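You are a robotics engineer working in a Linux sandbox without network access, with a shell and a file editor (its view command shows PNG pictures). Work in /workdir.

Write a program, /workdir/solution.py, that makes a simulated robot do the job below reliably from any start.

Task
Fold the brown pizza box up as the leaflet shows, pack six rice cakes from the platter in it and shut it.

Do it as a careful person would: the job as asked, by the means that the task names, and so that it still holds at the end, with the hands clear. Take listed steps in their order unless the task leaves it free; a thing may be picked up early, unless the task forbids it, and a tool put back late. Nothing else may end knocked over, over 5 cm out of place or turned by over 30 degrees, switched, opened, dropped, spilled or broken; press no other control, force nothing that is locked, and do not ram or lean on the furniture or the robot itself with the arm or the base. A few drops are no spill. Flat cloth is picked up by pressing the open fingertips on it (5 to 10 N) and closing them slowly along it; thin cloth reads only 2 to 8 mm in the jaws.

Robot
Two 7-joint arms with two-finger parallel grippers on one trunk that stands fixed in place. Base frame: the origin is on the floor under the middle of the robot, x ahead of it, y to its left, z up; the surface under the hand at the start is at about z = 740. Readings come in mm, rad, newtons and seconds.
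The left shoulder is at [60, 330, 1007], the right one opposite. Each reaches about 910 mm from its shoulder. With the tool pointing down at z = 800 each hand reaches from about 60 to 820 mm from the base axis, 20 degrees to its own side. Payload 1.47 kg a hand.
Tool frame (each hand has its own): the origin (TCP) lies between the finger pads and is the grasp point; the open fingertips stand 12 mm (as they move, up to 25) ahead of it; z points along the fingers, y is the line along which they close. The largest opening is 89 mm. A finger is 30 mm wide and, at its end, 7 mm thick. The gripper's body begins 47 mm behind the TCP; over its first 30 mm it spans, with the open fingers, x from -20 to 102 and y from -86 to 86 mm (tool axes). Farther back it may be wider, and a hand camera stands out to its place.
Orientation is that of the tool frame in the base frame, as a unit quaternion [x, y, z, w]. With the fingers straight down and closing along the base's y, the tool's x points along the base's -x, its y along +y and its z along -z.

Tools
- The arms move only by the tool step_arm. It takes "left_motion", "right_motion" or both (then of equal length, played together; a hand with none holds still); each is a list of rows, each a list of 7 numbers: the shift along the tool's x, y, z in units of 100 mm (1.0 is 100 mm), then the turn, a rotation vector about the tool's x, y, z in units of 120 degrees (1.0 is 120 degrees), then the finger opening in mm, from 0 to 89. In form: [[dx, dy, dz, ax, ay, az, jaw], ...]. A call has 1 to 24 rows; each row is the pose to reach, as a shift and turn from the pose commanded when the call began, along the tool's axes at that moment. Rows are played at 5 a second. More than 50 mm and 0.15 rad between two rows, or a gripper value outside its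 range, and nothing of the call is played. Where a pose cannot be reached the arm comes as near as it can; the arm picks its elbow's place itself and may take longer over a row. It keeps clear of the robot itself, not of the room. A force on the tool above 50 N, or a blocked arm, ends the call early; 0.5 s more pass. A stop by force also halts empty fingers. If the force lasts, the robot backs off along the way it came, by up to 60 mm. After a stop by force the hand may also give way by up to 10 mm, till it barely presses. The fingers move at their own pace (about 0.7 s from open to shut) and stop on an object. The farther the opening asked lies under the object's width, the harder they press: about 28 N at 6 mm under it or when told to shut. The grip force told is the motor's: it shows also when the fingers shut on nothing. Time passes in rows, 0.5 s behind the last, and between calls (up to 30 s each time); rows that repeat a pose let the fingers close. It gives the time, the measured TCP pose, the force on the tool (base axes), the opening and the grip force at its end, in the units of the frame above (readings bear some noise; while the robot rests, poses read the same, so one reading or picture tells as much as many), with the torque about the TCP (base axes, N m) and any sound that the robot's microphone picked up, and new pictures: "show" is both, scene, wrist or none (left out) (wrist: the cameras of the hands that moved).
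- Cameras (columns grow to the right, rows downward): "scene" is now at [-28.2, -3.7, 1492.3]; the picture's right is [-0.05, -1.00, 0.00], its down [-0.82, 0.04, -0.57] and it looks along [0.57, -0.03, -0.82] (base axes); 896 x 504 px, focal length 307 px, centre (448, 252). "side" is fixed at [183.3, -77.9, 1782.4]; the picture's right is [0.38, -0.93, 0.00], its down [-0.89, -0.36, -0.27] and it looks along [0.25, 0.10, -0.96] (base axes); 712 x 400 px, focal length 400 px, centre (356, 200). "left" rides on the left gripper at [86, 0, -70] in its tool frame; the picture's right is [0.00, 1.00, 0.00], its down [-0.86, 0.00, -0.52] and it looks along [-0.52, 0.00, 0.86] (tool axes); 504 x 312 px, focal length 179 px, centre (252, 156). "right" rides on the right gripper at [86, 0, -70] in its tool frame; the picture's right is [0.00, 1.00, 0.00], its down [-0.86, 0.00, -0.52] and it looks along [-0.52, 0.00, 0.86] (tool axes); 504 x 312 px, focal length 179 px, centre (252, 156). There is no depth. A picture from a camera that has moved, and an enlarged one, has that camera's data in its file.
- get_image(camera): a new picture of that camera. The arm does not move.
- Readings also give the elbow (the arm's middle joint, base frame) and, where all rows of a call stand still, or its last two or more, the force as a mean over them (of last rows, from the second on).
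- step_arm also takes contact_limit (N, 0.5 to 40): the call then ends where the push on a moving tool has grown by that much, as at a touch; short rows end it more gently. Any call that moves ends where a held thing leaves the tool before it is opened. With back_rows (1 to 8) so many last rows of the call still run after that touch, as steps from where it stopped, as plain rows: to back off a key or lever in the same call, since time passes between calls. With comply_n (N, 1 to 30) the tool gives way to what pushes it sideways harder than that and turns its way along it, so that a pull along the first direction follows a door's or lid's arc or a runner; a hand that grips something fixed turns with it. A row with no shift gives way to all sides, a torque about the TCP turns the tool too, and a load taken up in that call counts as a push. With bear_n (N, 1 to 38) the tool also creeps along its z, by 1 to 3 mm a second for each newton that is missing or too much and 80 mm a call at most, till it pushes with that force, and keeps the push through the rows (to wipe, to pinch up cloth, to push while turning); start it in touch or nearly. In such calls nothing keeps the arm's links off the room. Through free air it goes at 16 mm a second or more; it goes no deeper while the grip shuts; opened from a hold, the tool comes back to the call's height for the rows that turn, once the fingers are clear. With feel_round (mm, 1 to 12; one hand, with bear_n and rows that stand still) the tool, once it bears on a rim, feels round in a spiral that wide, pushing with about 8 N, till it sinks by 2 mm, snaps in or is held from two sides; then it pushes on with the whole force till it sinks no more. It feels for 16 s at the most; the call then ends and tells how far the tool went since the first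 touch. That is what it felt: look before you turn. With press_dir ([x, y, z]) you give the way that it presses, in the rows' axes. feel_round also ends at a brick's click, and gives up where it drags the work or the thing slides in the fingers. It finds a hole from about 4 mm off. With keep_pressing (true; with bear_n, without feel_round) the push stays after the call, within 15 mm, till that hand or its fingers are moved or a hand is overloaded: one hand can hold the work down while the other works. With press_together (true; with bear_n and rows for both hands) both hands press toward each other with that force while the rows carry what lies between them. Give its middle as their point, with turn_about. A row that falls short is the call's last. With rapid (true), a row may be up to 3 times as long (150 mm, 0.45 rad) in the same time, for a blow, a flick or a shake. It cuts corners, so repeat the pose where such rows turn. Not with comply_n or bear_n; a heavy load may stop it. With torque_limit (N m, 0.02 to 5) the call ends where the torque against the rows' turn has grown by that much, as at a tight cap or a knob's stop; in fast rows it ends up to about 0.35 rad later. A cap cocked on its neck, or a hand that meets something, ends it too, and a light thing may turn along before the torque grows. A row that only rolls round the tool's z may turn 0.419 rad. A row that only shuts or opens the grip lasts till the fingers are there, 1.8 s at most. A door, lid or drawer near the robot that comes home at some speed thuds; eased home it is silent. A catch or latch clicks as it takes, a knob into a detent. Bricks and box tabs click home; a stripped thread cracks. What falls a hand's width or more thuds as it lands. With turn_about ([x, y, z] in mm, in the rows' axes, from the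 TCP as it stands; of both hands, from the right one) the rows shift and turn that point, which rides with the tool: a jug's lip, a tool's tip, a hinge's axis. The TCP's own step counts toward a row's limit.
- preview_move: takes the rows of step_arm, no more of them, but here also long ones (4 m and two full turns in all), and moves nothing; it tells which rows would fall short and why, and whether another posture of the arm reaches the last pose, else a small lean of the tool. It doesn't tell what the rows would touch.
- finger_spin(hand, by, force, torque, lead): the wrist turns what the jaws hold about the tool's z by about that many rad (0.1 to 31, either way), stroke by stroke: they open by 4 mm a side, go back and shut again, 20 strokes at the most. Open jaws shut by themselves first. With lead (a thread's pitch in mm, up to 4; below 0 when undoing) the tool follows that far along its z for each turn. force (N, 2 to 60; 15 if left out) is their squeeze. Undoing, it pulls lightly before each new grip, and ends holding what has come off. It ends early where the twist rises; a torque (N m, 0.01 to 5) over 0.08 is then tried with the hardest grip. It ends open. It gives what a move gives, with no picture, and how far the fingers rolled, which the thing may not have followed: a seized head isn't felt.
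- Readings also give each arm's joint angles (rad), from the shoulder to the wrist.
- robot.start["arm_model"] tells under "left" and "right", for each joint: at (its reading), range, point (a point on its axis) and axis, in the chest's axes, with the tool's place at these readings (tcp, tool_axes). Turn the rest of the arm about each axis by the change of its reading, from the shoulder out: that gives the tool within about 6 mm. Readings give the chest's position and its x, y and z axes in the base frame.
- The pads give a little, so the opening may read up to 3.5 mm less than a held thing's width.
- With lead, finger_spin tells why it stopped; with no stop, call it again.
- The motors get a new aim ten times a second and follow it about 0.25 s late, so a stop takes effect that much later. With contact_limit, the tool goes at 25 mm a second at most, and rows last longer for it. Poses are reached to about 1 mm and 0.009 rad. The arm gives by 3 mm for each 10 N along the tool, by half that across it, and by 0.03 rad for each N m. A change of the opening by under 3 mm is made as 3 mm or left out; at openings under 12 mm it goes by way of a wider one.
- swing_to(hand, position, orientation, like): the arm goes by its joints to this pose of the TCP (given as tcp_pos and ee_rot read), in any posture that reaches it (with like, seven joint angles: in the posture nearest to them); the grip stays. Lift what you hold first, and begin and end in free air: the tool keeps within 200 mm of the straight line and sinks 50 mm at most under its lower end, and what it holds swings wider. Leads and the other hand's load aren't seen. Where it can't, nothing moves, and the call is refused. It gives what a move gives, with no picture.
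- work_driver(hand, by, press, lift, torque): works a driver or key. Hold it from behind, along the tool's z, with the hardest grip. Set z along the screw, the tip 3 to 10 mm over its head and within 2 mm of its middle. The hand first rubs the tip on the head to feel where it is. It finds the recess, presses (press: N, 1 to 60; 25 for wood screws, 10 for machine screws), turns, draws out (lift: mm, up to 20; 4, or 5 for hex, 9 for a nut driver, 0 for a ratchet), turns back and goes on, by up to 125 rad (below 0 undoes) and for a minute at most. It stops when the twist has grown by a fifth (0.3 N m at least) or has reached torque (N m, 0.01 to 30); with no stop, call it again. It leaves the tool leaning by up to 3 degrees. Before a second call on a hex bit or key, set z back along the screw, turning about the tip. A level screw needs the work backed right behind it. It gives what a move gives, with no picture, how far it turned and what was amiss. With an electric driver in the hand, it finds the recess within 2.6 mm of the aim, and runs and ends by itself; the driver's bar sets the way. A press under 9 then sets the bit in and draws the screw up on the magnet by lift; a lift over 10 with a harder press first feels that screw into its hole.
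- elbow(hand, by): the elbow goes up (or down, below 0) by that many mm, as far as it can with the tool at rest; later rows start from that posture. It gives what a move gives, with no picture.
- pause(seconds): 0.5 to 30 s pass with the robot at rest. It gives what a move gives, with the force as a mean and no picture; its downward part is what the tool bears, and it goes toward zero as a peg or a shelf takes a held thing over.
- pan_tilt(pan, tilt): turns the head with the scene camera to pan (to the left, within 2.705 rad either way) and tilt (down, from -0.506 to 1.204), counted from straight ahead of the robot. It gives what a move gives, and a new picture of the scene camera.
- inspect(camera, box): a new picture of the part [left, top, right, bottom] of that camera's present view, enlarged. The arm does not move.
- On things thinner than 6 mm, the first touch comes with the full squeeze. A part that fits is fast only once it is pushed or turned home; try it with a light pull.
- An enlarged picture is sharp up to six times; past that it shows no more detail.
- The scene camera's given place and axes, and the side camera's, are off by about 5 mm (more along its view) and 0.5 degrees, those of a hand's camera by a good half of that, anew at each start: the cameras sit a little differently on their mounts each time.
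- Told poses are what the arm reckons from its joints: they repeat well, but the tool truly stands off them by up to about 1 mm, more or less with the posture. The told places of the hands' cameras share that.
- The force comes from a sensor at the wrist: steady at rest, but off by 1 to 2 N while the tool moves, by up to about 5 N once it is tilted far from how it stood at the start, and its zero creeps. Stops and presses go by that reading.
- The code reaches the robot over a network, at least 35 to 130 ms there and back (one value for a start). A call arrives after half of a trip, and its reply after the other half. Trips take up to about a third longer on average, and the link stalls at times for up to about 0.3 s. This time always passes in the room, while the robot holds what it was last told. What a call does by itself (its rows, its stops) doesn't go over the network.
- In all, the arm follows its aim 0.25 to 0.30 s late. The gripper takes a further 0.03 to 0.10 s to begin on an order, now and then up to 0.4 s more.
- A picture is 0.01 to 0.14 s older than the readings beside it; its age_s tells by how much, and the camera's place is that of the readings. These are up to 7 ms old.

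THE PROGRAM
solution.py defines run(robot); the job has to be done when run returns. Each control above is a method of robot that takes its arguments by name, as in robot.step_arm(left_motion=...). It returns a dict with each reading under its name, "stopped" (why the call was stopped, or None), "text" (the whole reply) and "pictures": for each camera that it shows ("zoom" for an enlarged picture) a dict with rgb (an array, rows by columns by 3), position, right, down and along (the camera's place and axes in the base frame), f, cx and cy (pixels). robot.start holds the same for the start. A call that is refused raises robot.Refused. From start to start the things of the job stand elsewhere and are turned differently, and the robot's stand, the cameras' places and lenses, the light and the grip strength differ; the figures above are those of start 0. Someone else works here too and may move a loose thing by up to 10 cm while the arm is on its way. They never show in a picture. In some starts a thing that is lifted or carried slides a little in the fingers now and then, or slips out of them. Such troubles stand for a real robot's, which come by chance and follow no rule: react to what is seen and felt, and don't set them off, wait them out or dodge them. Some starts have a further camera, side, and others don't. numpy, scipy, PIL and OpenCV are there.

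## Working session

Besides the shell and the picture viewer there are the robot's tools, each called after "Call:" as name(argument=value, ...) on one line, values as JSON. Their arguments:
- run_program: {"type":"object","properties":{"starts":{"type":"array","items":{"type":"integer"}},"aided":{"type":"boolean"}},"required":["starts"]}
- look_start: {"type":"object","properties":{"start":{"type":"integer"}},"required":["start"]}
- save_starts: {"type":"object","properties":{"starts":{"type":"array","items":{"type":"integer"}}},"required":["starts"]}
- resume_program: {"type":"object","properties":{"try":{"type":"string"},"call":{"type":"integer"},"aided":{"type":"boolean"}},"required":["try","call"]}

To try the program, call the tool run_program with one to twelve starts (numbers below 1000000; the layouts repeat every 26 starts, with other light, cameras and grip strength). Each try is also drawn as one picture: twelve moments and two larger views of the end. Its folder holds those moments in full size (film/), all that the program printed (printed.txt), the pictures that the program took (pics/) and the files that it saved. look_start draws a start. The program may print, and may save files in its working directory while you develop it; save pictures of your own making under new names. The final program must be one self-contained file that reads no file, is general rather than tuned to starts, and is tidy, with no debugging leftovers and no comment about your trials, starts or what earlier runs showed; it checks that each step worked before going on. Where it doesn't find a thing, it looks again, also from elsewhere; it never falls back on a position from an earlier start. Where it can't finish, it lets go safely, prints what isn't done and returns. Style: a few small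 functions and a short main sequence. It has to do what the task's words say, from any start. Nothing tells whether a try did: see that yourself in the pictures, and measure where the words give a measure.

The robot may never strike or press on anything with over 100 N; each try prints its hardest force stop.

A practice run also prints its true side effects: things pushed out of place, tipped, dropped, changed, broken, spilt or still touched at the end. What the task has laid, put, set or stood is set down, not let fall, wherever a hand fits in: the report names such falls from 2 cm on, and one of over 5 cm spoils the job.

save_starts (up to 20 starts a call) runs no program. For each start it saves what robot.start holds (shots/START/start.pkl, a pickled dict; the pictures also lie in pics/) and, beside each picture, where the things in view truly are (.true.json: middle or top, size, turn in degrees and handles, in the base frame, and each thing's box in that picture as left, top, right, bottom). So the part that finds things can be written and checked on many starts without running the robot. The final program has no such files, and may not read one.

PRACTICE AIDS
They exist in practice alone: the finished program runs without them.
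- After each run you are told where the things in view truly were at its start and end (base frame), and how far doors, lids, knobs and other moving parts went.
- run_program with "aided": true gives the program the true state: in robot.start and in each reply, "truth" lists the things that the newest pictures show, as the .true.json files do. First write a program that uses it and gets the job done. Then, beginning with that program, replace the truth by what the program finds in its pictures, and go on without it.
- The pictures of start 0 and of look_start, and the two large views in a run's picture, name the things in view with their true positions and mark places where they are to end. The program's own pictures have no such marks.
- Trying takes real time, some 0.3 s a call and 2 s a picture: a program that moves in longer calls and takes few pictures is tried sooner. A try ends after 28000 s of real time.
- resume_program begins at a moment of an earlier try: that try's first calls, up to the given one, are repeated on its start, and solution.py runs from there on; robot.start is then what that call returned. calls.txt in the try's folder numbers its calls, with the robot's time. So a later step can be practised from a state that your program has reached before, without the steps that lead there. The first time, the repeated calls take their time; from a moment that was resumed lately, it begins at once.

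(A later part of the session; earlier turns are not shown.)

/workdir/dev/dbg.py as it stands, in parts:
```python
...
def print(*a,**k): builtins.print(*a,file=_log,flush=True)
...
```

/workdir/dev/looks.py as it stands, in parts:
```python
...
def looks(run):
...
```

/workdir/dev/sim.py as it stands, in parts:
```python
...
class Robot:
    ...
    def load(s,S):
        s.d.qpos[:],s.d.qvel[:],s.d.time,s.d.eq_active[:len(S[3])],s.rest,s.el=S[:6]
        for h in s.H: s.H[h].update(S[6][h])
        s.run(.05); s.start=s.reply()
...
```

```bash
cd /workdir; cat dev/sim.py
```

```text
"""Local stand-in for the robot: my own rough model, for debugging motions."""
import math, numpy as np, mujoco, pickle, cv2
from scipy.spatial.transform import Rotation as Ro
from scipy.spatial import ConvexHull
def mir(p): return [(-a,b) for a,b in p]
def sym(p): return p+mir(p)[::-1]
WING=[(82,147.5),(90.5,149.7),(98.5,155.5),(107.5,165.7),(116,179),(124,192),(124,289),(82,305)]
FE=[(89.5,-88),(134,-88),(134,-127),(124,-147),(89.5,-147)]
BE=[(89.5,88),(134,88),(134,124),(124,144),(89.5,144)]
SW=[(86.5,-88),(136.5,-88),(136.5,88),(86.5,88)]
# name: parent, pivot, axis, outline, crease length, long name
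PAN={'box':(None,(0,0),None,sym([(86.5,-91.5),(86.5,91.5)]),0,''),
'nS':('box',(-86.5,0),(0,1,0),mir(SW),176,'left side'),'fS':('box',(86.5,0),(0,-1,0),SW,176,'right side'),
'nFE':('nS',(-112,-88),(-1,0,0),mir(FE),44.5,'left front ear'),'fFE':('fS',(112,-88),(-1,0,0),FE,44.5,'right front ear'),
'nBE':('nS',(-112,88),(1,0,0),mir(BE),44.5,'left back ear'),'fBE':('fS',(112,88),(1,0,0),BE,44.5,'right back ear'),
'FW':('box',(0,-91.5),(-1,0,0),sym([(87,-91.5),(87,-141.5)]),174,'front wall'),
'WT':('FW',(0,-141.5),(-1,0,0),sym([(83,-141.5),(83,-148.5)]),166,'wall top'),
'IW':('WT',(0,-148.5),(-1,0,0),sym([(83,-148.5),(81,-195.5)]),166,'inner wall'),
'BW':('box',(0,91.5),(1,0,0),sym([(86.5,91.5),(86.5,141.5)]),173,'back wall'),
'LID':('BW',(0,141.5),(1,0,0),sym([(82,141.5),(82,314)]),164,'lid'),
'nW':('LID',(-82,226),(0,1,0),mir(WING),158,'left lid wing'),'fW':('LID',(82,226),(0,-1,0),WING,158,'right lid wing'),
'FL':('LID',(0,314),(1,0,0),sym([(77,314),(65.5,354)]),154,'lid flap')}
def tip(w): return np.interp(w,[0,15,30,45,60,75,89],[24.2,24.9,24.8,23.4,20.7,17,12.1])
def width(q): return 2*(6.7+57.55*math.cos(.8543+q))
def f(a): return ' '.join(f'{x:.6g}' for x in np.ravel(a))
def boxv(x,y,z): return [(a,b,c) for a in x for b in y for c in z]
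class Refused(Exception): pass
class Kin:
    def __init__(s,m,z0=1007):
        s.q0=np.array(m['at']); s.lim=np.array(m['range']); s.pt=np.array(m['point'])+[0,0,z0]; s.ax=np.array(m['axis']); s.ax/=np.linalg.norm(s.ax,axis=1)[:,None]
        s.tcp=np.array(m['tcp'])+[0,0,z0]; s.R=Ro.from_matrix(np.array(m['tool_axes']).T).as_matrix()
    def fk(s,q):
        R=np.eye(3); t=np.zeros(3); P=[];A=[]
        for p,a,d in zip(s.pt,s.ax,q-s.q0):
            P.append(R@p+t); A.append(R@a); r=cv2.Rodrigues(a*d)[0]; t=t+R@(p-r@p); R=R@r
        return R@s.tcp+t,R@s.R,np.array(P),np.array(A)
    def ik(s,q,p,R,n=40,pref=None):
        q=q.copy()
        for i in range(n):
            p1,R1,P,A=s.fk(q); e=np.r_[(p-p1)/300,cv2.Rodrigues(R@R1.T)[0].ravel()]
            if np.abs(e).max()<3e-4 and (pref is None or i>0): break
            J=np.vstack([np.cross(A,p1-P).T/300,A.T]); Ji=J.T@np.linalg.inv(J@J.T+1e-3*np.eye(6)); d=Ji@e
            if pref is not None and i<n/2: d+=(np.eye(7)-Ji@J)@((pref-q)*[0,0,1,0,1,0,0])*0.2
            q=np.clip(q+d*min(1,.3/max(1e-9,np.abs(d).max())),s.lim[:,0]+.03,s.lim[:,1]-.03)
        return q,np.linalg.norm(e[:3])*300,np.degrees(np.linalg.norm(e[3:]))
def segdist(a,b,c,d):
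    t=np.linspace(0,1,12)[:,None]; return np.linalg.norm((a+(b-a)*t)[:,None]-(c+(d-c)*t)[None],axis=2).min()
class Robot:
    Refused=Refused
    def __init__(s,start=0,mu=.5,mut=.48,My=.21,wt=1.,back=.47,seed=0,cake_kg=.05,verbose=True,pictures=False,shift=(0,0,0),spring=.05,ear=1.6,grip=16,hard=.25,iwmax=172,latch=1):
        import json
        st=pickle.load(open(f'/workdir/shots/{start}/start.pkl','rb')); B,PL=json.load(open('/workdir/dev/layouts.json'))[str(start)]
        s.edge=PL[0]-200; s.st=st; s.rng=np.random.default_rng(seed); s.verbose=verbose; s.pictures=pictures; s.back=back; s.PL=PL; s.grip=grip
        meshes={}; s.draw=[]
        def geom(name,v,col,extra='',collide=True):
            v=np.array(v,float)/1000; meshes[name]=v; s.draw.append((name,v,col))
            return f'<geom name="{name}" type="mesh" mesh="{name}" {extra}/>'
        def bgeom(name,x,y,z,col,extra=''):
            c=np.array([np.mean(x),np.mean(y),np.mean(z)])/1000; h=np.abs([np.diff(x),np.diff(y),np.diff(z)]).ravel()/2000
            s.draw.append((name,np.array(boxv(x,y,z))/1000,col)); return f'<geom name="{name}" type="box" pos="{f(c)}" size="{f(h)}" {extra}/>'
        def panel(n):
            par,piv,ax,out,L,_=PAN[n]; o=np.array(out)-piv
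            ex=f'density="245" friction="{mu} .005 .0001"'; col=(170,135,90)
            if n=='box': g=bgeom('box',(-86.5,86.5),(-81.7,91.5),(-1.5,1.5),col,ex)+bgeom('box1',(-86.5,86.5),(-91.5,-87),(-1.5,1.5),col,ex)+''.join(bgeom(f'box{i+2}',x,(-87,-81.7),(-1.5,1.5),col,ex) for i,x in enumerate([(-86.5,-65),(-29,29),(65,86.5)]))
            elif len(o)==4 and len(set(o[:,0]))==2: g=bgeom(n,(o[:,0].min(),o[:,0].max()),(o[:,1].min(),o[:,1].max()),(-1.5,1.5),col,ex)
            else: g=geom(n,[(a,b,c) for a,b in o for c in(-1.5,1.5)],col,ex)
            if n=='IW': g+=bgeom('tab0',(-62,-32),(-50.3,-47),(-1.5,1.5),col,ex)+bgeom('tab1',(32,62),(-50.3,-47),(-1.5,1.5),col,ex)
            kids=''.join(panel(k) for k in PAN if PAN[k][0]==n)
            if par is None: return f'<body name="box" pos="{(B[0]+shift[0])/1000} {(B[1]+shift[1])/1000} .7415" euler="0 0 {shift[2]}"><freejoint name="box"/>{g}{kids}</body>'
            pos=(np.array(piv)-PAN[par][1])/1000
            return f'<body name="{n}" pos="{f(pos)} 0"><joint name="{n}" axis="{f(ax)}" damping="{L*1.5e-5}" armature="{L*3e-7}" range="-90 {98 if n=="WT" else iwmax if n=="IW" else 172}" solreflimit=".004 1" solimplimit=".97 .995 .0005"/>{g}{kids}</body>'
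        def hand(h):
            ex=f'contype="2" conaffinity="1" mass="0" friction="{mu} .005 .0001"'; k=(45,45,48); t=''
            def bar(name,p,w,th):
                p=np.array(p,float); n=np.array([-p[1],p[0]])/np.linalg.norm(p)*th
                return geom(name,[(x,*(q+k*n)) for x in(-w,w) for q in(p*0,p) for k in(-1,1)],k,ex)
            ine='<inertial pos="0 0 0" mass=".02" diaginertia="1e-5 1e-5 1e-5"/>'; lim='solimplimit=".95 .99 .001" solreflimit=".005 1"'
            for i,sg in enumerate((-1,1)):
                v=lambda y,z: f'0 {sg*y/1000} {z/1000}'; ax=f'axis="{sg} 0 0"'
                t+=f'<body name="{h}d{i}" pos="{v(33.2,-85)}" gravcomp="1">{ine}<joint name="{h}f{i}" {ax} range="-.5 51" armature=".005" damping=".25" {lim}/>'+bar(f'{h}k{i}',(sg*38,-3.8),9,7)+f'<body name="{h}u{i}" pos="{v(31.5,-3.8)}" gravcomp="1">{ine}<joint {ax} range="-90 0" armature=".001" damping=".003" {lim}/>'+bar(f'{h}o{i}',(sg*6.3,47.1),9,7)+f'<site name="{h}q{i}" pos="{v(6.3,47.1)}"/></body></body>'
                t+=f'<body name="{h}s{i}" pos="{v(15.2,-78.6)}" gravcomp="1">{ine}<joint {ax} range="-17 51" armature=".001" stiffness="{spring}" springref="150" damping=".003"/>'+bar(f'{h}l{i}',(sg*37.8,43.4),15,6)+f'<body name="{h}f{i}" pos="{v(37.8,43.4)}" gravcomp="1">{ine}<joint name="{h}w{i}" {ax} range="-52 63" armature=".001" {lim}/><site name="{h}r{i}" pos="{v(18,-6.5)}"/>'+bgeom(f'{h}p{i}',(-15,15),(-sg*8.5,-sg*1.5),(8,44.4),k,ex.replace('contype="2" conaffinity="1"','contype="6" conaffinity="5"'))+bgeom(f'{h}t{i}',(-15,15),(-sg*6.5,-sg*1.5),(41,46.4),k,ex)+bgeom(f'{h}c{i}',(-8.5,8.5),(-sg*5.5,sg*4.5),(0,39),k,ex)+bar(f'{h}e{i}',(sg*22,-8),8,6)+'</body></body>'
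            t+=bgeom(f'{h}palm',(-22,22),(-40,40),(-100,-55),(200,200,205),ex)+bgeom(f'{h}body',(-38,38),(-48,48),(-250,-85),(225,225,228),ex)+bgeom(f'{h}cam',(72,102),(-22,22),(-95,-58),k,ex)+bgeom(f'{h}stalk',(20,90),(-10,10),(-115,-90),k,ex)+bgeom(f'{h}bb',(-55,-35),(-15,15),(-100,-72),k,ex)
            return f'<body name="{h}" gravcomp="1"><joint type="free" name="{h}"/><inertial pos="0 0 0" mass="2" diaginertia=".02 .02 .02"/>{t}</body>'
        w=bgeom('table',(s.edge,s.edge+700),(B[1]-640,B[1]+570),(720,740),(200,200,190),f'friction="{mut} .005 .0001" priority="1"')
        w+=f'<body name="platter" pos="{PL[0]/1000} {PL[1]/1000} .74"><freejoint/>'+bgeom('pl',(-117,117),(-75,75),(0,4),(120,120,125),'density="2500"')+''.join(bgeom(f'pl{i}',x,y,(4,12),(120,120,125),'mass="0"') for i,(x,y) in enumerate([((-117,117),(73,75)),((-117,117),(-75,-73)),((115,117),(-75,75)),((-117,-115),(-75,75))]))+'</body>'
        for i in range(6): w+=f'<body name="cake{i}" pos="{(PL[0]+75*(i//2-1))/1000} {(PL[1]+37*(i%2*2-1))/1000} .758" euler="0 0 {-90+s.rng.uniform(-4,4)}"><freejoint/>'+bgeom(f'cake{i}',(-22,22),(-20,20),(-14,14),(240,236,225),f'mass="{cake_kg}" friction=".6 .005 .0001"')+bgeom(f'st{i}',(-10,10),(-10,10),(14,14.2),(120,30,35),'contype="0" conaffinity="0" mass="0"')+'</body>'
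        w+=panel('box')+hand('left')+hand('right')
        xml=f'''<mujoco><option timestep=".001" cone="elliptic" impratio="5" integrator="implicitfast"><flag multiccd="enable"/></option><default><geom solref=".004 1" solimp=".97 .995 .0005" friction=".4 .005 .0001"/></default>
        <asset>{''.join(f'<mesh name="{n}" vertex="{f(v)}"/>' for n,v in meshes.items())}</asset><worldbody>{w}</worldbody>
        <contact><exclude body1="FW" body2="IW"/></contact>
        <equality>{''.join(f'<joint joint1="{h}f0" joint2="{h}f1" solref=".004 1"/>' for h in('left','right'))}<connect name="latch" site1="a" site2="b" active="false" solref=".005 1"/><connect name="latch2" site1="c" site2="d" active="false" solref=".005 1"/>{''.join(f'<connect site1="{h}q{i}" site2="{h}r{i}" solimp=".95 .99 .001" solref=".004 1"/>' for h in('left','right') for i in(0,1))}</equality></mujoco>'''
        xml=xml.replace('<joint name="IW"','<site name="a" pos="0 -.05 0"/><joint name="IW"').replace('<freejoint name="box"/>','<freejoint name="box"/><site name="b" pos="0 -.0845 0"/><site name="d" pos="0 -.081 .05"/>').replace('<joint name="LID"','<site name="c" pos="0 .1725 0"/><joint name="LID"')
        s.m=m=mujoco.MjModel.from_xml_string(xml); s.d=d=mujoco.MjData(m)
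        s.J=[n for n in PAN if n!='box']; s.jid=[m.joint(n).id for n in s.J]; s.qa=m.jnt_qposadr[s.jid]; s.My=np.array([My*PAN[n][4]/176*(wt if n=='WT' else ear if n.endswith('E') else 1) for n in s.J]); s.hard=hard; s.latch=latch; s.rest=np.zeros(len(s.J)); s.el=np.full(len(s.J),np.radians(14))
        s.H={}; s.rev=np.array([.2 if n in("BW","LID") else .13 for n in s.J])
        for h in('left','right'):
            j=m.joint(h); a=j.qposadr[0]; v=j.dofadr[0]; p=np.array(st[h+'_tcp_pos']); R=Ro.from_quat(st[h+'_ee_rot'])
            d.qpos[a:a+3]=p/1000; d.qpos[a+3:a+7]=np.roll(R.as_quat(),1); m.dof_damping[v:v+3]=200; m.dof_damping[v+3:v+6]=2.5
            fa=[m.joint(f'{h}f{i}').qposadr[0] for i in(0,1)]; pass
            s.H[h]=dict(a=a,v=v,b=m.body(h).id,cmd=(p,R),aim=[p/1000,np.roll(R.as_quat(),1)],lag=[p/1000,np.roll(R.as_quat(),1)],jaw=88.7,ja=88.7,fa=fa,fv=[m.joint(f'{h}f{i}').dofadr[0] for i in(0,1)],fb=[m.body(f'{h}f{i}').id for i in(0,1)],kin=Kin(st['arm_model'][h]),q=np.array(st[h+'_joint angles']),g=0)
        s.faces=[]
        for n,v,col in s.draw:
            hl=ConvexHull(v); eq=np.unique(np.round(hl.equations,5)+0.,axis=0)
            for e in eq:
                pts=v[np.abs(v@e[:3]+e[3])<2e-5]
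                if len(pts)<3: continue
                c=pts.mean(0); x=pts[0]-c; y=np.cross(e[:3],x); s.faces.append((m.geom(n).bodyid[0],pts[np.argsort(np.arctan2((pts-c)@y,(pts-c)@x))]*1000,e[:3],col))
        s.film=[]; s.said=set(); s.maxF=0; s.sound=''; s.hist=[]; s.near=1e9
        s.run(.1); s.d.time=0; s.start=s.reply(show=['scene','left','right']); s.start['arm_model']=st['arm_model']
    def say(s,key,t):
        if s.verbose and (key,int(s.d.time/3)) not in s.said: s.said.add((key,int(s.d.time/3))); print(f'  [sim {s.d.time:.1f}]',t)
    def run(s,T):
        m,d=s.m,s.d; r=np.zeros(3)
        for _ in range(int(round(T/.005))):
            for h,H in s.H.items():
                a=H['a']; L=H['lag']; L[0]=L[0]+(H['aim'][0]-L[0])*.045; q=H['aim'][1]; q=q*np.sign(q@L[1]); q=L[1]+(q-L[1])*.045; L[1]=q/np.sqrt(q@q)
                mujoco.mju_subQuat(r,L[1],d.qpos[a+3:a+7]); v=H['v']
                d.qfrc_applied[v:v+3]=2500*(L[0]-d.qpos[a:a+3]); d.qfrc_applied[v+3:v+6]=33*r
                w=width(d.qpos[H['fa'][0]]); H['ja']+=min(.65,max(-.65,H['jaw']-H['ja']))
                g=max(-s.grip,min(s.grip,(H['ja']-w-(3 if H['jaw']<1 else 0))*6)); H['g']=-g; d.qfrc_applied[H['fv']]=-g*.055-.11
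            th=d.qpos[s.qa]; y=.14; fw=.55*(th-y); near=(th>y)&(fw>s.rest-.075*th)
            s.rest=np.where((th>y+s.rest)&(fw>s.rest),fw,s.rest); s.rest=np.where(near&(.635*(th-y)>s.rest),s.rest+(.635*(th-y)-s.rest)*.005/4,s.rest)
            s.rest=np.where(s.rest>0,np.minimum(s.rest,np.maximum(0,th+y)),np.minimum(s.rest,.55*(th+y))); s.rest=np.where((s.rest<0)&(th-y>s.rest),np.minimum(0,th-y),s.rest)
            m.qpos_spring[s.qa]=s.rest; r_=np.abs(s.rest); top=y+r_/.57; m.jnt_stiffness[s.jid]=s.My*(1+s.hard*(top-y)/1.43)/(top-r_)
            mujoco.mj_step(m,d,5)
            for e,a,b in((2,'a','b'),(3,'c','d')):
                if not d.eq_active[e] and np.linalg.norm(d.site(a).xpos-d.site(b).xpos)<(.0035 if e==3 else .0011*s.latch): d.eq_active[e]=1; s.sound='click'
    def pose(s,h): a=s.H[h]['a']; return s.d.qpos[a:a+3]*1000,Ro.from_quat(np.roll(s.d.qpos[a+3:a+7],-1))
    def force(s,h): v=s.H[h]['v']; return s.d.qfrc_constraint[v:v+3].copy()
    def curl(s,h): return [round(np.degrees(s.d.joint(f'{h}w{i}').qpos[0]+s.d.qpos[s.m.jnt_qposadr[s.m.body(f'{h}s{i}').jntadr[0]]])) for i in(0,1)]
    def angles(s): return {n:np.degrees(s.d.qpos[a]) for n,a in zip(s.J,s.qa)}
    def truth(s):
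        out=[]
        def body(n,name):
            b=s.d.body(n); R=b.xmat.reshape(3,3); return dict(name=name,centre=np.round(b.xpos*1000,1).tolist(),yaw=round(np.degrees(np.arctan2(R[1,0],R[0,0])),1),tilt=round(np.degrees(np.arccos(min(1,R[2,2])))))
        out.append(body('box','brown pizza box')); p=body('platter','platter'); p['yaw']-=90; out.append(p); out+=[body(f'cake{i}','rice cake') for i in range(6)]
        return out+[dict(name='brown pizza box '+PAN[n][5],now=a) for n,a in s.angles().items()]
    def cam(s,n):
        if n in s.H:
            p,R=s.pose(n); return dict(position=p+R.apply([86,0,-70]),right=R.apply([0,1,0]),down=R.apply([-.856,0,-.517]),along=R.apply([-.517,0,.856]),f=179,cx=252,cy=156,size=(504,312))
        c={k:v for k,v in s.st['pictures'][n].items() if k!='rgb'}; c['size']=s.st['pictures'][n]['rgb'].shape[1::-1]; return c
    def render(s,c,lines=True):
        W,H=c['size']; img=np.full((H,W,3),70,np.uint8); zb=np.zeros((H,W),np.float32); M=np.array([c['right'],c['down'],c['along']])
        for b,pts,n,col in s.faces:
            R=s.d.xmat[b].reshape(3,3); P=(pts@R.T+s.d.xpos[b]*1000-c['position'])@M.T; nw=R@n; nc=M@nw; k=nc@P[0]
            if k>=0 or P[:,2].max()<16: continue
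            if P[:,2].min()<15:
                Q=[]
                for a,e in zip(P,np.roll(P,-1,0)):
                    if a[2]>=15: Q.append(a)
                    if (a[2]>=15)!=(e[2]>=15): Q.append(a+(e-a)*(15-a[2])/(e[2]-a[2]))
                P=np.array(Q)
            uv=P[:,:2]/P[:,2:]*c['f']+[c['cx'],c['cy']]-.5; lo=np.maximum(0,np.floor(uv.min(0))).astype(int); hi=np.minimum([W,H],np.ceil(uv.max(0))+1).astype(int)
            if (hi<=lo).any(): continue
            mk=np.zeros((hi-lo)[::-1],np.uint8); poly=np.round((uv-lo)*16).astype(np.int32); cv2.fillConvexPoly(mk,poly,1,8,4)
            if lines: cv2.polylines(mk,[poly],True,2,1,8,4)
            iz=(nc[0]*(np.arange(lo[0],hi[0])+.5-c['cx'])[None]/c['f']+nc[1]*(np.arange(lo[1],hi[1])+.5-c['cy'])[:,None]/c['f']+nc[2])/k
            iz=np.clip(iz,1/P[:,2].max(),1/P[:,2].min()); sl=np.s_[lo[1]:hi[1],lo[0]:hi[0]]; ok=(mk>0)&(iz>zb[sl]); zb[sl][ok]=iz[ok]
            cc=np.array(col)*(.72+.28*(nw@[-.35,.25,.9])); img[sl][ok]=cc; img[sl][ok&(mk==2)]=cc*.55
        return img
    def view(s,az=200,el=30,dist=900,at=None,size=(440,330),f=800):
        at=s.d.body('box').xpos*1000+[0,0,60] if at is None else np.array(at); a,e=np.radians([az,el]); al=-np.array([np.cos(a)*np.cos(e),np.sin(a)*np.cos(e),np.sin(e)]); r=np.cross(al,[0,0,1]); r/=np.linalg.norm(r)
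        return s.render(dict(position=at-al*dist,right=r,down=np.cross(al,r),along=al,f=f,cx=size[0]/2,cy=size[1]/2,size=size))
    def reply(s,stopped=None,show=()):
        r=dict(stopped=stopped,text=f'sound: {s.sound}' if s.sound else '',time_s=round(s.d.time,1),pictures={},truth=s.truth()); s.sound=''
        for h,H in s.H.items():
            p,R=s.pose(h); r.update({h+'_tcp_pos':p.round(1).tolist(),h+'_ee_rot':R.as_quat().tolist(),h+'_wrist_force':s.force(h).round(1).tolist(),h+'_gripper_width':round(width(s.d.qpos[H['fa'][0]]),1),h+'_grip_force':round(max(0,H['g']),1),h+'_joint angles':H['q'].round(3).tolist()})
        for n in show:
            c=s.cam(n); c['rgb']=s.render(c,False) if s.pictures else np.zeros(c['size'][::-1]+(3,),np.uint8); r['pictures'][n]=c
        return r
    def check(s):
        m,d=s.m,s.d; fr=np.zeros(6)
        for i,c in enumerate(d.contact):
            a,b=sorted([m.geom(c.geom1).name,m.geom(c.geom2).name],key=lambda n:not n.startswith(('left','right')))
            if a.startswith(('left','right')) and not (b[:4]==a[:4]):
                part=a.replace('left','').replace('right','')
                if part not in('p0','p1','c0','c1','t0','t1') or b.startswith('pl') or (b=='table' and part[0]!='t'):
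                    mujoco.mj_contactForce(m,d,i,fr)
                    if fr[0]>.3: s.say((a,b),f'{a} touches {b} {fr[0]:.1f} N')
        for h in s.H:
            if max(s.curl(h))>10: s.say('curl'+h,f'{h} fingers curl {s.curl(h)}')
        gs={h:[g for g in range(m.ngeom) if m.geom(g).name.startswith(h)] for h in s.H}
        if np.linalg.norm(s.pose('left')[0]-s.pose('right')[0])<260:
            dm=min((mujoco.mj_geomDistance(m,d,a,b,.03,None),a,b) for a in gs['left'] for b in gs['right']); s.near=min(s.near,dm[0]*1000)
            if dm[0]<.02: s.say('hh',f'hands {dm[0]*1000:.0f} mm apart: {m.geom(dm[1]).name} {m.geom(dm[2]).name}')
        L,R=[H['kin'].fk(H['q'])[2][[3,4,6]] for H in s.H.values()]
        dd=min(segdist(L[i],L[i+1],R[j],R[j+1]) for i in(0,1) for j in(0,1))
        if dd<125: s.say('aa',f'arm axes {dd:.0f} mm apart')
    def aim(s,h,p,R): s.H[h]['aim']=[p/1000,np.roll(R.as_quat(),1)]
    def step_arm(s,left_motion=None,right_motion=None,show='none',contact_limit=None,rapid=False,**kw):
        M={h:np.array(v,float) for h,v in(('left',left_motion),('right',right_motion)) if v is not None}; n=len(next(iter(M.values()))); k=3 if rapid else 1
        if not 1<=n<=24 or any(len(v)!=n for v in M.values()): raise Refused('rows')
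        P={}
        for h,v in M.items():
            p0,R0=s.H[h]['cmd']; P[h]=[(p0,R0)]+[(p0+R0.apply(r[:3]*100),R0*Ro.from_rotvec(r[3:6]*np.radians(120))) for r in v]
            if v[:,6].min()<0 or v[:,6].max()>89: raise Refused('jaw')
            for (a,A),(b,Bq) in zip(P[h],P[h][1:]):
                rv=(A.inv()*Bq).as_rotvec()
                if np.linalg.norm(a-b)>50.01*k or np.linalg.norm(rv)>.1501*k: raise Refused(f'row too long {np.linalg.norm(a-b):.0f} {np.linalg.norm(rv):.3f}')
        s.run(.06); F0={h:s.force(h) for h in M}; stop=None
        for i in range(n):
            T=.2
            for h in M:
                H=s.H[h]; H['q'],ep,er=H['kin'].ik(H['q'],P[h][i+1][0],P[h][i+1][1].as_matrix(),pref=np.zeros(7))
                if ep>1 or er>.5: s.say('ik'+h,f'{h} UNREACHABLE by {ep:.0f} mm {er:.0f} deg at {P[h][i+1][0].round()} q={H["q"].round(2)}')
                d=np.linalg.norm(P[h][i+1][0]-P[h][i][0])
                if contact_limit: T=max(T,d/25)
                if d<1e-6 and (P[h][i+1][1]*P[h][i][1].inv()).magnitude()<1e-6 and M[h][i,6]!=H['jaw']: T=max(T,abs(M[h][i,6]-H['jaw'])/130+.15)
                H['jaw']=M[h][i,6]
            K=int(round(T/.04)); rv={h:(P[h][i][1].inv()*P[h][i+1][1]).as_rotvec() for h in M}
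            for j in range(1,K+1):
                for h in M: s.aim(h,P[h][i][0]+(P[h][i+1][0]-P[h][i][0])*j/K,P[h][i][1]*Ro.from_rotvec(rv[h]*j/K))
                s.run(.04)
                for h in s.H:
                    F=s.force(h); s.maxF=max(s.maxF,np.linalg.norm(F))
                    if np.linalg.norm(F)>50: stop=f'force on {h}'
                    if contact_limit and h in M and np.linalg.norm(F-F0[h])>contact_limit: stop='contact'
                if stop: break
            s.check(); s.hist.append((s.d.time,s.d.qpos.copy(),s.m.body_pos.copy()))
            if stop: break
        for h in M:
            s.H[h]['cmd']=s.pose(h) if stop else P[h][-1]; s.H[h]['cmd']=(s.H[h]['cmd'][0].copy(),s.H[h]['cmd'][1]); s.aim(h,*s.H[h]['cmd'])
        s.run(.5); s.hist.append((s.d.time,s.d.qpos.copy(),s.m.body_pos.copy()))
        return s.reply(stop,{'none':[],'scene':['scene'],'wrist':list(M),'both':['scene',*M]}[show])
    def swing_to(s,hand,position,orientation,like=None):
        H=s.H[hand]; p=np.array(position,float); R=Ro.from_quat(orientation); best=[]
        for q7 in(None,-2.5,0,2.5):
            q=np.array(like if like is not None else H['q'],float); q0=q.copy(); q[6]=q[6] if q7 is None else q7
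            q,ep,er=H['kin'].ik(q,p,R.as_matrix(),200)
            if ep<1 and er<.5: best.append((np.linalg.norm(q-q0),q))
        if not best: raise Refused('unreachable')
        q1=min(best,key=lambda b:b[0])[1]; K=int(max(25,np.abs(q1-H['q']).max()*25))
        for j in range(1,K+1):
            a,A,_,_=H['kin'].fk(H['q']+(q1-H['q'])*j/K); s.aim(hand,a,Ro.from_matrix(A)); s.run(.04)
        H['q']=q1; H['cmd']=(p,R); s.aim(hand,p,R); s.run(.5); return s.reply()
    def pause(s,seconds): s.run(seconds); return s.reply()
    def get_image(s,camera): s.run(.08); return s.reply(show=[camera])
    def inspect(s,camera,box):
        c=s.cam(camera); k=c['size'][0]/(box[2]-box[0]); c.update(f=c['f']*k,cx=(c['cx']-box[0])*k,cy=(c['cy']-box[1])*k,size=(c['size'][0],int((box[3]-box[1])*k)))
        c['rgb']=s.render(c,False) if s.pictures else np.zeros(c['size'][::-1]+(3,),np.uint8); r=s.reply(); r['pictures']['zoom']=c; return r
    def save(s): return (s.d.qpos.copy(),s.d.qvel.copy(),s.d.time,s.d.eq_active.copy(),s.rest.copy(),s.el.copy(),{h:{k:v for k,v in H.items() if k!='kin'} for h,H in s.H.items()})
    def load(s,S):
        s.d.qpos[:],s.d.qvel[:],s.d.time,s.d.eq_active[:len(S[3])],s.rest,s.el=S[:6]
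        for h in s.H: s.H[h].update(S[6][h])
        s.run(.05); s.start=s.reply()
    def sheet(s,t0=0,t1=1e9,n=12,cols=4,out='/workdir/my/s.png',**kw):
        from PIL import Image
        hs=[h for h in s.hist if t0<=h[0]<=t1]; keep=s.d.qpos.copy(); ims=[]
        for i in np.linspace(0,len(hs)-1,n).round().astype(int):
            t,q,bp=hs[i]; s.d.qpos[:]=q; s.m.body_pos[:]=bp; mujoco.mj_kinematics(s.m,s.d); im=s.view(**kw); cv2.putText(im,f'{t:.1f}',(4,16),0,.55,(255,255,0),2); ims.append(im)
        s.d.qpos[:]=keep; mujoco.mj_kinematics(s.m,s.d)
        Image.fromarray(np.vstack([np.hstack(ims[i:i+cols]) for i in range(0,n,cols)])).save(out)
```

```bash
cd /workdir/dev; cat t2.py t1.py loc.py mc.py flt.sh looks.py tools.py ../pr.sh; ls ../runs | tail -30
```

```text
from loc import *
import sys
r=go('lib1 dbg a3 main1',int(sys.argv[1]),int(sys.argv[2]),int(sys.argv[3]),**eval('dict('+sys.argv[4]+')'))
if len(sys.argv)>5: eval('r.sheet('+sys.argv[5]+')')
from loc import *
import sys
r=go('lib1 dbg a3 main1',int(sys.argv[1]),int(sys.argv[2]),int(sys.argv[3]))
if len(sys.argv)>4: eval('r.sheet('+sys.argv[4]+')')
import sys,time,pickle,os; sys.path.insert(0,'/workdir/dev')
from sim import Robot
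def go(files,start=0,first=0,last=99,glob={},tag='',**kw):
    src=''.join(open(f'/workdir/dev/{f}.py').read() for f in files.split()); G=dict(LOCAL=True,RANGE=(first,last),**glob); exec(compile(src,'sol','exec'),G)
    r=Robot(start,**kw); os.makedirs('/tmp/ck',exist_ok=True)
    r.keep=lambda i,aim: pickle.dump((r.save(),{h:tuple(a) for h,a in aim.items()}),open(f'/tmp/ck/{start}_{i}{tag}.pkl','wb'))
    if first:
        S,aim=pickle.load(open(f'/tmp/ck/{start}_{first}{tag}.pkl','rb')); r.load(S); r.aims={h:G['Pose'](*a) for h,a in aim.items()}
    try: G['run'](r)
    except Exception:
        import traceback; traceback.print_exc()
    print('END',round(r.d.time,1),G['fmt'](G['truth'](r.reply())),'maxF',round(r.maxF,1),'near',round(r.near)); r.G=G; return r
import sys,io,contextlib
from loc import *
import numpy as np
files=sys.argv[1]; noise=float(sys.argv[2])
for st in sys.argv[3:]:
    st=int(st); buf=io.StringIO()
    with contextlib.redirect_stdout(buf),contextlib.redirect_stderr(buf):
        r=go(files,st,0,99,glob=dict(NOISE=noise,RNG=np.random.default_rng(st)),seed=st)
    t=buf.getvalue(); open(f'/tmp/mc_{st}.txt','w').write(t)
    print('#####',st); print('\n'.join(l[:170] for l in t.split('\n') if l.startswith(('END','SHORT','Runtime','sim.Ref','KeyE','Value','Index','Type','Name')) or ('[sim' in l and 'hands 0 mm' not in l))[:1500],flush=True)
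#!/bin/bash
cut -c1-190 | grep -v "hands 0 mm" | sed -e 's/ [nf][SFB]E*=[0-9-]*//g; s/ w=-*0\.[0-9] g=[0-9.]*//' | grep -v -E "^(more|   more|   cake|grip|set|press|   pressed|\[\()"
import json,glob,os,numpy as np
from tools import *
def looks(run):
    d=glob.glob(f'/workdir/runs/{run}')[0]; L=[json.loads(l) for l in open(d+'/looks.jsonl')]
    fs=sorted(f for f in glob.glob(d+'/pics/*.png') if not os.path.basename(f).startswith('000')); J=[(f,json.load(open(f[:-3]+'json'))) for f in fs]; i=0
    for l in L:
        for s in l['shots']:
            while not (J[i][0].endswith(s['cam']+'.png') and np.allclose(J[i][1]['position'],s['position'],atol=.2)): i+=1
            s['file']=J[i][0]; i+=1
    return L
import numpy as np, json, cv2
from PIL import Image
def load(path):
    c=json.load(open(path.replace('.png','.json')))
    for k in ('position','right','down','along'): c[k]=np.array(c[k])
    c['rgb']=np.array(Image.open(path).convert('RGB'))
    return c
def proj(c,P):
    d=np.asarray(P,float)-c['position']; z=d@c['along']
    return np.stack([c['cx']+c['f']*(d@c['right'])/z,c['cy']+c['f']*(d@c['down'])/z],-1)
def back(c,uv,z):
    uv=np.asarray(uv,float)
    d=c['along']+((uv[...,0:1]-c['cx'])*c['right']+(uv[...,1:2]-c['cy'])*c['down'])/c['f']
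    return c['position']+d*((z-c['position'][2])/d[...,2:3])
def top(c,x0,x1,y0,y1,z,s=2):
    xs=x1-(np.arange(int((x1-x0)*s))+.5)/s; ys=y1-(np.arange(int((y1-y0)*s))+.5)/s
    Xg,Yg=np.meshgrid(xs,ys,indexing='ij')
    uv=proj(c,np.stack([Xg,Yg,np.full_like(Xg,z)],-1)).astype(np.float32)-0.5
    return cv2.remap(c['rgb'],uv[...,0],uv[...,1],cv2.INTER_CUBIC)
import glob,os,sys
def sheet(files,out,cols=3,w=640):
    ims=[Image.open(f).convert('RGB') for f in files]
    ims=[im.resize((w,int(im.height*w/im.width))) for im in ims]
    h=max(im.height for im in ims); rows=(len(ims)+cols-1)//cols
    W=np.zeros((rows*h,cols*w,3),np.uint8)
    for i,(im,f) in enumerate(zip(ims,files)):
        a=np.array(im); cv2.putText(a,os.path.basename(f)[:-4],(4,16),0,.55,(255,255,0),2)
        W[(i//cols)*h:(i//cols)*h+a.shape[0],(i%cols)*w:(i%cols+1)*w]=a
    Image.fromarray(W).save(out)
def lastrun(): return sorted(glob.glob('/workdir/runs/*'))[-1]
#!/bin/bash
d=${1:--}; if [ "$d" = "-" ]; then d=$(ls -d /workdir/runs/* | tail -1); else d=$(ls -d /workdir/runs/$d*|head -1); fi
grep -v "joints allow" $d/log.txt | cut -c1-${2:-260}
017_start2
018_start2
019_start2
020_start0
020_start1
020_start16
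020_start17
020_start2
020_start3
020_start4
020_start7
021_start1
022_start0
022_start1
022_start16
022_start17
022_start2
022_start3
022_start4
022_start7
023_start0
023_start1
023_start11
023_start16
023_start17
023_start2
023_start3
023_start4
023_start5
023_start7
```

View /workdir/start0/pics/000_scene.png

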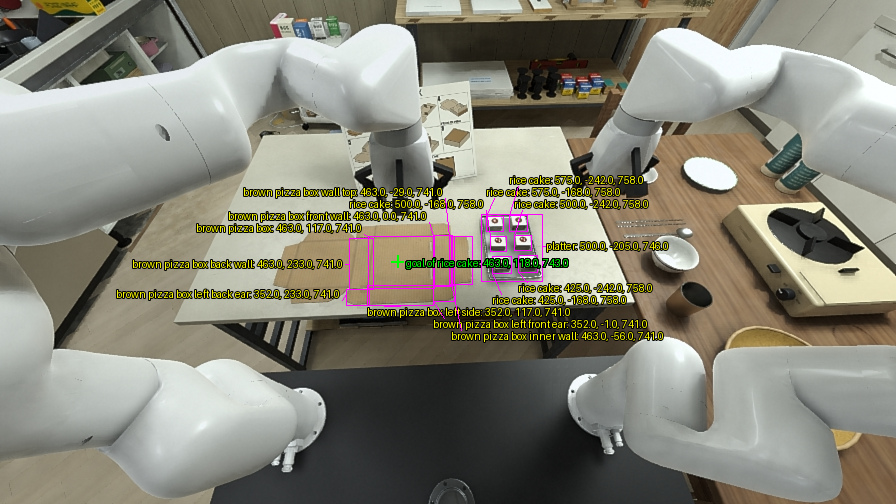

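```bash
cd /workdir/dev; python3 - <<'E'
import json,numpy as np
np.set_printoptions(precision=2,suppress=True,linewidth=200)
for run in ('023_start0','023_start7','023_start1'):
    print(run)
    for l in open(f'/workdir/runs/{run}/looks.jsonl'):
        l=json.loads(l); r=l['readings']
        if l['tag'].startswith(('==','held','max')): print(l['tag'][:22].ljust(22),np.array(r['left_joint angles']),np.array(r['left_elbow']).round(),np.array(r['right_joint angles']),np.array(r['right_elbow']).round())
E
python3 -c "
import pickle;s=pickle.load(open('/workdir/shots/0/start.pkl','rb'));print(s['arm_model']['right'])"
```

```text
023_start0
== 0 survey            [-0.46 -0.41  0.43  2.63  0.84  0.68 -0.65] [   4.  278. 1295.] [-0.36 -0.08  1.06  2.4   0.21  0.29  0.53] [  79. -288. 1301.]
== 1 pull              [ 1.18 -0.61 -0.95  2.66 -0.46  0.87  0.62] [  46.  477. 1265.] [-0.2  -0.26  0.79  2.5   0.59  0.76  0.16] [  30. -286. 1300.]
== 2 start_far_wall    [ 1.16 -0.57 -0.93  2.66 -0.42  0.84  0.58] [  45.  467. 1271.] [ 0.95  0.48  0.55  2.28 -1.29  0.9   2.52] [ 141. -171. 1245.]
held                   [ 1.9  -0.67 -1.88  2.83 -0.22  0.08  0.19] [ 170.  497. 1227.] [ 0.35  0.45  0.72  2.16 -0.46  0.69  1.34] [ 200. -241. 1254.]
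== 3 fold_near_wall    [ 1.9  -0.67 -1.88  2.83 -0.22  0.08  0.19] [ 170.  497. 1227.] [0.09 0.1  0.66 2.24 0.07 0.74 0.66] [ 127. -292. 1295.]
held                   [ 2.54 -0.33 -2.1   2.42 -0.52  0.6   0.88] [ 185.  361. 1275.] [-0.18  0.73  1.08  2.37  0.99 -0.11 -0.42] [ 278. -322. 1210.]
== 4 fold_far_wall     [ 2.44  0.5  -2.23  2.6   0.67  0.95 -0.24] [   2.  226. 1280.] [-0.18  0.73  1.08  2.37  0.99 -0.11 -0.42] [ 278. -323. 1209.]
== 5 back_ears         [ 2.6   0.4  -2.37  2.59  0.54  0.88 -0.15] [  12.  259. 1292.] [-0.18  0.72  1.08  2.37  0.99 -0.11 -0.42] [ 277. -323. 1211.]
held                   [ 2.32 -0.14 -2.09  2.74  1.31  0.55 -0.99] [ 139.  348. 1293.] [0.   0.04 0.7  2.29 0.12 0.73 0.6 ] [ 113. -296. 1298.]
== 6 front_ears        [ 2.36 -0.13 -2.13  2.74  1.31  0.55 -0.99] [ 139.  346. 1294.] [0.26 0.01 0.47 2.33 0.16 0.72 0.59] [ 100. -295. 1300.]
== 7 raise_front       [ 2.35 -0.14 -2.13  2.74  1.32  0.55 -1.  ] [ 140.  347. 1293.] [ 0.93 -0.11 -0.31  2.44  0.12  0.73  0.51] [  84. -325. 1304.]
max                    [ 2.35 -0.14 -2.13  2.74  1.32  0.55 -1.  ] [ 140.  347. 1293.] [ 1.7   0.86 -0.83  1.72  0.13  1.36  0.77] [  68.  -82. 1171.]
== 8 crease_front      [ 2.35 -0.14 -2.12  2.74  1.32  0.55 -1.  ] [ 140.  347. 1293.] [ 1.78  0.03 -1.    2.35  0.09  0.75  0.66] [  96. -284. 1299.]
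== 9 roll_front        [ 2.22  0.72 -2.09  2.62  0.86  1.11 -0.42] [  -9.  163. 1244.] [ 2.8  -0.15 -2.04  2.25 -0.05  0.73  0.74] [ 139. -308. 1293.]
== 10 place_tray       [ 2.22  0.72 -2.09  2.62  0.86  1.11 -0.42] [  -9.  163. 1244.] [ 2.8  -0.15 -2.04  2.25 -0.05  0.73  0.74] [ 139. -308. 1293.]
== 11 raise_lid        [ 1.52  0.63 -2.59  2.92  0.61  1.49 -1.35] [  94.  194. 1270.] [ 3.02 -0.77 -2.25  2.33 -0.43  0.01  0.78] [ 291. -316. 1194.]
held                   [ 1.58 -0.25 -2.19  2.65  0.65  0.77 -0.98] [ 104.  430. 1284.] [ 3.06 -1.49 -1.59  1.85 -1.52  0.91  1.6 ] [ 356. -302. 1028.]
== 12 fold_far_wing    [ 1.52  0.32 -2.33  2.56  0.66  1.26 -1.06] [ 101.  275. 1297.] [ 3.06 -1.49 -1.59  1.85 -1.52  0.91  1.6 ] [ 356. -302. 1028.]
held                   [ 1.27  0.39 -2.61  2.98  0.46  1.48 -1.4 ] [ 107.  270. 1295.] [ 3.06 -1.49 -1.6   1.85 -1.52  0.91  1.6 ] [ 356. -302. 1028.]
== 13 fold_near_wing   [ 1.32  0.1  -2.35  3.01  0.65  1.16 -1.22] [  95.  346. 1302.] [ 3.06 -1.49 -1.6   1.85 -1.52  0.91  1.6 ] [ 356. -302. 1028.]
held                   [ 1.74  0.28 -2.04  2.93  1.25  0.92 -1.14] [  96.  264. 1295.] [ 3.06 -1.49 -1.6   1.85 -1.52  0.91  1.6 ] [ 356. -302. 1029.]
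== 14 fold_flap        [ 1.65  0.63 -2.34  2.75  0.89  1.37 -1.  ] [  86.  183. 1265.] [ 3.06 -1.49 -1.6   1.85 -1.52  0.91  1.6 ] [ 356. -302. 1029.]
== 15 pack             [ 1.65  0.64 -2.34  2.75  0.89  1.37 -1.01] [  86.  183. 1265.] [ 2.67 -1.24 -1.57  1.96 -1.26  1.45  1.19] [ 331. -409. 1102.]
== 16 shut             [ 1.8   1.04 -2.04  2.59  1.12  1.51 -0.72] [  51.   85. 1176.] [ 2.75 -1.29 -1.5   1.93 -1.23  1.28  1.37] [ 339. -390. 1090.]
== 17 put_back         [ 1.91  0.96 -1.96  2.51  1.28  1.23 -0.74] [  30.   97. 1190.] [ 2.38 -1.15 -1.4   2.2  -1.39  1.21  1.52] [ 287. -474. 1134.]
023_start7
== 0 survey            [-0.48 -0.27  0.46  2.52  0.8   0.63 -0.62] [  41.  294. 1302.] [ 0.97  0.05 -0.34  2.3   0.15  0.3   0.51] [ 110. -286. 1297.]
== 1 pull              [ 2.76  0.45 -2.51  2.66  0.53  0.88 -0.15] [ -10.  268. 1290.] [ 0.86 -0.2  -0.26  2.53  0.27  0.67  0.4 ] [  66. -344. 1304.]
== 2 start_far_wall    [ 2.57  0.5  -2.34  2.64  0.63  0.94 -0.23] [ -12.  239. 1281.] [ 0.98  0.48  0.52  2.28 -1.28  0.89  2.52] [ 136. -169. 1246.]
held                   [ 2.54 -0.13 -2.22  2.71  1.34  0.48 -0.92] [ 141.  335. 1293.] [ 0.41  0.43  0.66  2.16 -0.41  0.68  1.32] [ 193. -237. 1257.]
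== 3 fold_near_wall    [ 2.54 -0.13 -2.22  2.71  1.34  0.48 -0.92] [ 141.  335. 1293.] [0.18 0.09 0.58 2.24 0.08 0.74 0.65] [ 124. -289. 1295.]
held                   [ 2.53 -0.32 -2.1   2.43 -0.51  0.6   0.85] [ 183.  360. 1276.] [-0.11  0.7   1.05  2.28  1.48 -0.08 -0.84] [ 272. -307. 1215.]
== 4 fold_far_wall     [ 2.35  0.57 -2.15  2.6   0.74  1.   -0.3 ] [  -3.  204. 1269.] [-0.11  0.7   1.05  2.28  1.48 -0.08 -0.84] [ 272. -307. 1215.]
== 5 back_ears         [ 2.56  0.44 -2.33  2.61  0.59  0.91 -0.18] [   4.  248. 1288.] [-0.11  0.69  1.05  2.28  1.48 -0.09 -0.84] [ 271. -307. 1215.]
held                   [ 2.34 -0.12 -2.1   2.75  1.31  0.57 -1.  ] [ 136.  343. 1295.] [0.11 0.03 0.6  2.3  0.13 0.73 0.61] [ 109. -294. 1298.]
== 6 front_ears        [ 2.33 -0.12 -2.1   2.75  1.31  0.56 -1.  ] [ 136.  344. 1294.] [ 0.34 -0.02  0.39  2.35  0.17  0.72  0.61] [  94. -296. 1301.]
== 7 raise_front       [ 2.33 -0.13 -2.1   2.75  1.31  0.56 -1.  ] [ 137.  345. 1294.] [ 0.92 -0.14 -0.29  2.48  0.11  0.71  0.55] [  77. -333. 1304.]
max                    [ 2.33 -0.13 -2.1   2.75  1.31  0.56 -1.  ] [ 137.  345. 1294.] [ 1.72  0.88 -0.85  1.71  0.16  1.4   0.77] [  62.  -79. 1166.]
== 8 crease_front      [ 2.33 -0.13 -2.1   2.75  1.31  0.56 -1.  ] [ 137.  345. 1294.] [ 1.9   0.01 -1.1   2.36  0.04  0.76  0.74] [  96. -290. 1300.]
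== 9 roll_front        [ 2.24  0.72 -2.11  2.62  0.85  1.11 -0.43] [ -12.  167. 1245.] [ 2.71 -0.14 -1.93  2.27 -0.04  0.73  0.76] [ 135. -311. 1294.]
== 10 place_tray       [ 2.24  0.72 -2.11  2.62  0.85  1.11 -0.43] [ -12.  167. 1245.] [ 2.71 -0.14 -1.93  2.27 -0.04  0.73  0.76] [ 135. -311. 1294.]
== 11 raise_lid        [ 1.73  0.56 -2.57  2.87  0.66  1.43 -1.27] [  69.  210. 1279.] [ 3.   -0.67 -2.22  2.46 -0.02 -0.12  0.53] [ 271. -318. 1216.]
held                   [ 1.81 -0.33 -2.25  2.56  0.59  0.76 -0.89] [ 130.  442. 1274.] [ 3.06 -1.5  -1.58  1.83 -1.6   0.93  1.73] [ 356. -302. 1028.]
== 12 fold_far_wing    [ 1.67  0.19 -2.3   2.48  0.62  1.2  -0.96] [  97.  304. 1301.] [ 3.06 -1.5  -1.58  1.83 -1.6   0.93  1.73] [ 356. -302. 1028.]
held                   [ 1.76  0.06 -2.31  2.87  0.88  0.92 -1.24] [ 101.  340. 1302.] [ 3.06 -1.5  -1.58  1.83 -1.6   0.93  1.73] [ 356. -302. 1028.]
== 13 fold_near_wing   [ 1.71  0.26 -2.36  2.53  0.65  1.22 -0.98] [  92.  287. 1300.] [ 3.06 -1.5  -1.58  1.83 -1.6   0.93  1.73] [ 356. -301. 1028.]
held                   [ 1.72 -0.08 -2.14  2.73  0.77  0.77 -1.03] [ 111.  374. 1297.] [ 3.06 -1.5  -1.58  1.83 -1.6   0.93  1.73] [ 356. -301. 1028.]
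== 14 fold_flap        [ 1.68  0.22 -2.29  2.5   0.64  1.2  -0.96] [  96.  296. 1300.] [ 3.06 -1.5  -1.58  1.83 -1.6   0.93  1.73] [ 356. -302. 1028.]
023_start1
== 0 survey            [ 0.72  0.11 -0.75  2.18  0.71  0.62 -0.55] [ 136.  311. 1294.] [ 1.07  0.35 -0.57  1.94  0.57  0.47  0.11] [ 154. -218. 1266.]
== 1 pull              [ 1.93  0.14 -1.76  2.33  0.37  0.84 -0.07] [  98.  284. 1299.] [ 1.07  0.11 -0.61  2.2   0.42  0.77  0.18] [ 122. -279. 1294.]
== 2 start_far_wall    [ 1.96  0.   -1.74  2.32  0.19  0.79  0.2 ] [ 111.  318. 1300.] [ 1.56  0.45 -0.48  2.34 -1.38  0.32  2.35] [  86. -162. 1251.]
held                   [ 2.3  -0.66 -2.08  2.49  0.25  0.14 -0.04] [ 226.  448. 1224.] [ 0.8   0.48  0.04  1.94 -0.03  0.72  0.7 ] [ 185. -197. 1242.]
== 3 fold_near_wall    [ 2.29 -0.66 -2.08  2.49  0.25  0.14 -0.04] [ 226.  448. 1224.] [ 0.57  0.4  -0.01  1.78  0.17  0.92  0.31] [ 197. -242. 1256.]
held                   [ 2.72 -0.63 -2.28  1.99 -0.67  0.82  0.98] [ 260.  376. 1223.] [ 0.32  0.62  0.31  1.96  1.    0.52 -0.49] [ 255. -249. 1217.]
== 4 fold_far_wall     [ 1.89 -0.23 -1.66  2.3  -0.15  0.77  0.48] [ 132.  382. 1291.] [ 0.32  0.62  0.31  1.96  1.    0.52 -0.49] [ 255. -249. 1217.]
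== 5 back_ears         [ 2.34 -0.08 -2.13  2.27  0.09  0.78  0.28] [ 128.  337. 1297.] [ 0.32  0.62  0.31  1.96  1.    0.52 -0.49] [ 255. -249. 1217.]
held                   [ 1.87 -1.19 -1.93  2.46 -1.02  0.5   0.69] [ 189.  582. 1099.] [ 0.55  0.37 -0.02  1.83  0.18  0.89  0.28] [ 193. -249. 1261.]
== 6 front_ears        [ 1.87 -1.19 -1.94  2.46 -1.03  0.5   0.69] [ 189.  582. 1098.] [ 0.8   0.21 -0.22  2.07  0.22  0.81  0.44] [ 145. -259. 1283.]
== 7 raise_front       [ 1.87 -1.19 -1.94  2.46 -1.03  0.49  0.69] [ 189.  582. 1099.] [ 0.88  0.12 -0.41  2.19  0.24  0.8   0.32] [ 129. -279. 1292.]
max                    [ 1.87 -1.19 -1.94  2.46 -1.03  0.49  0.69] [ 189.  582. 1098.] [ 1.41  0.94 -0.72  1.49  0.03  1.41  0.72] [ 136.  -79. 1147.]
== 8 crease_front      [ 1.87 -1.19 -1.94  2.46 -1.03  0.49  0.69] [ 189.  582. 1098.] [ 1.31  0.26 -0.7   2.1   0.26  0.84  0.42] [ 122. -229. 1280.]
== 9 roll_front        [ 1.76 -0.81 -1.46  2.31 -0.8   1.05  0.84] [ 150.  525. 1213.] [ 1.28  0.34 -0.72  1.97  0.45  0.88  0.26] [ 133. -210. 1270.]
== 10 place_tray       [ 1.76 -0.81 -1.46  2.31 -0.8   1.05  0.84] [ 150.  525. 1213.] [ 1.28  0.34 -0.72  1.97  0.45  0.88  0.26] [ 133. -210. 1270.]
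== 11 raise_lid        [ 0.45 -1.45 -1.45  2.76 -0.75  1.37  0.16] [-179.  503. 1048.] [ 1.07  0.61 -0.32  1.96  1.38  0.67 -0.51] [ 174. -155. 1219.]
held                   [ 1.13 -1.49 -1.79  2.38 -0.99  1.06  0.29] [ -17.  617. 1020.] [ 1.25  1.03 -0.27  1.26  1.12  0.62  0.13] [ 159.  -70. 1114.]
== 12 fold_far_wing    [ 0.96 -1.35 -1.44  2.36 -0.82  1.35  0.27] [ -60.  593. 1078.] [ 1.24  1.04 -0.26  1.24  1.12  0.63  0.1 ] [ 164.  -72. 1112.]
held                   [-0.19 -1.5  -1.66  2.94 -0.76  1.71 -0.07] [-237.  327. 1024.] [ 1.24  1.04 -0.26  1.24  1.12  0.63  0.11] [ 164.  -72. 1112.]
== 13 fold_near_wing   [ 0.56 -1.45 -1.32  2.73 -0.81  1.36  0.36] [-159.  526. 1055.] [ 1.24  1.04 -0.26  1.24  1.12  0.63  0.11] [ 164.  -72. 1112.]
held                   [ 0.53 -1.57 -1.86  2.92 -1.3   1.21  0.44] [-168.  521.  993.] [ 1.24  1.04 -0.26  1.24  1.12  0.63  0.11] [ 164.  -72. 1112.]
== 14 fold_flap        [ 0.58 -1.55 -1.33  2.73 -0.86  1.43  0.41] [-157.  533. 1027.] [ 1.24  1.04 -0.26  1.24  1.12  0.63  0.11] [ 164.  -72. 1112.]
== 15 pack             [ 0.57 -1.54 -1.33  2.73 -0.85  1.43  0.4 ] [-158.  532. 1028.] [ 1.76  0.71 -0.91  1.72  0.64  1.03  2.34] [  59. -110. 1207.]
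== 16 shut             [ 2.27 -1.3  -1.38  1.98 -1.02  1.77 -0.54] [ 280.  511. 1095.] [ 2.2   0.63 -1.04  1.83  0.34  0.94  2.79] [ -18. -146. 1228.]
{'at': [1.10584, -0.62884, -0.87389, 2.16491, -0.47473, 1.43082, -2.73371], 'range': [[-3.05433, 3.05433], [-2.02458, 2.05949], [-3.05433, 3.05433], [-0.05236, 3.15905], [-3.05433, 3.05433], [-1.65806, 3.10669], [-3.05433, 3.05433]], 'point': [[60.0, -330.0, 0.0], [60.0, -330.0, 0.0], [-17.3, -484.0, 237.0], [30.9, -477.7, 256.8], [365.0, -371.4, 277.2], [365.0, -371.4, 277.2], [434.7, -341.3, 180.2]], 'axis': [[0.0, 0.0, 1.0], [-0.8938, 0.4484, 0.0], [-0.2638, -0.5257, 0.8088], [-0.2956, 0.8421, 0.451], [0.9085, 0.3938, -0.1399], [-0.398, 0.9174, -0.0018], [0.0003, -0.0018, -1.0]], 'slides': [False, False, False, False, False, False, False], 'tcp': [434.8, -341.6, 30.4], 'tool_axes': [[-1.0, -0.0013, -0.0003], [-0.0013, 1.0, -0.0018], [0.0003, -0.0018, -1.0]]}
```

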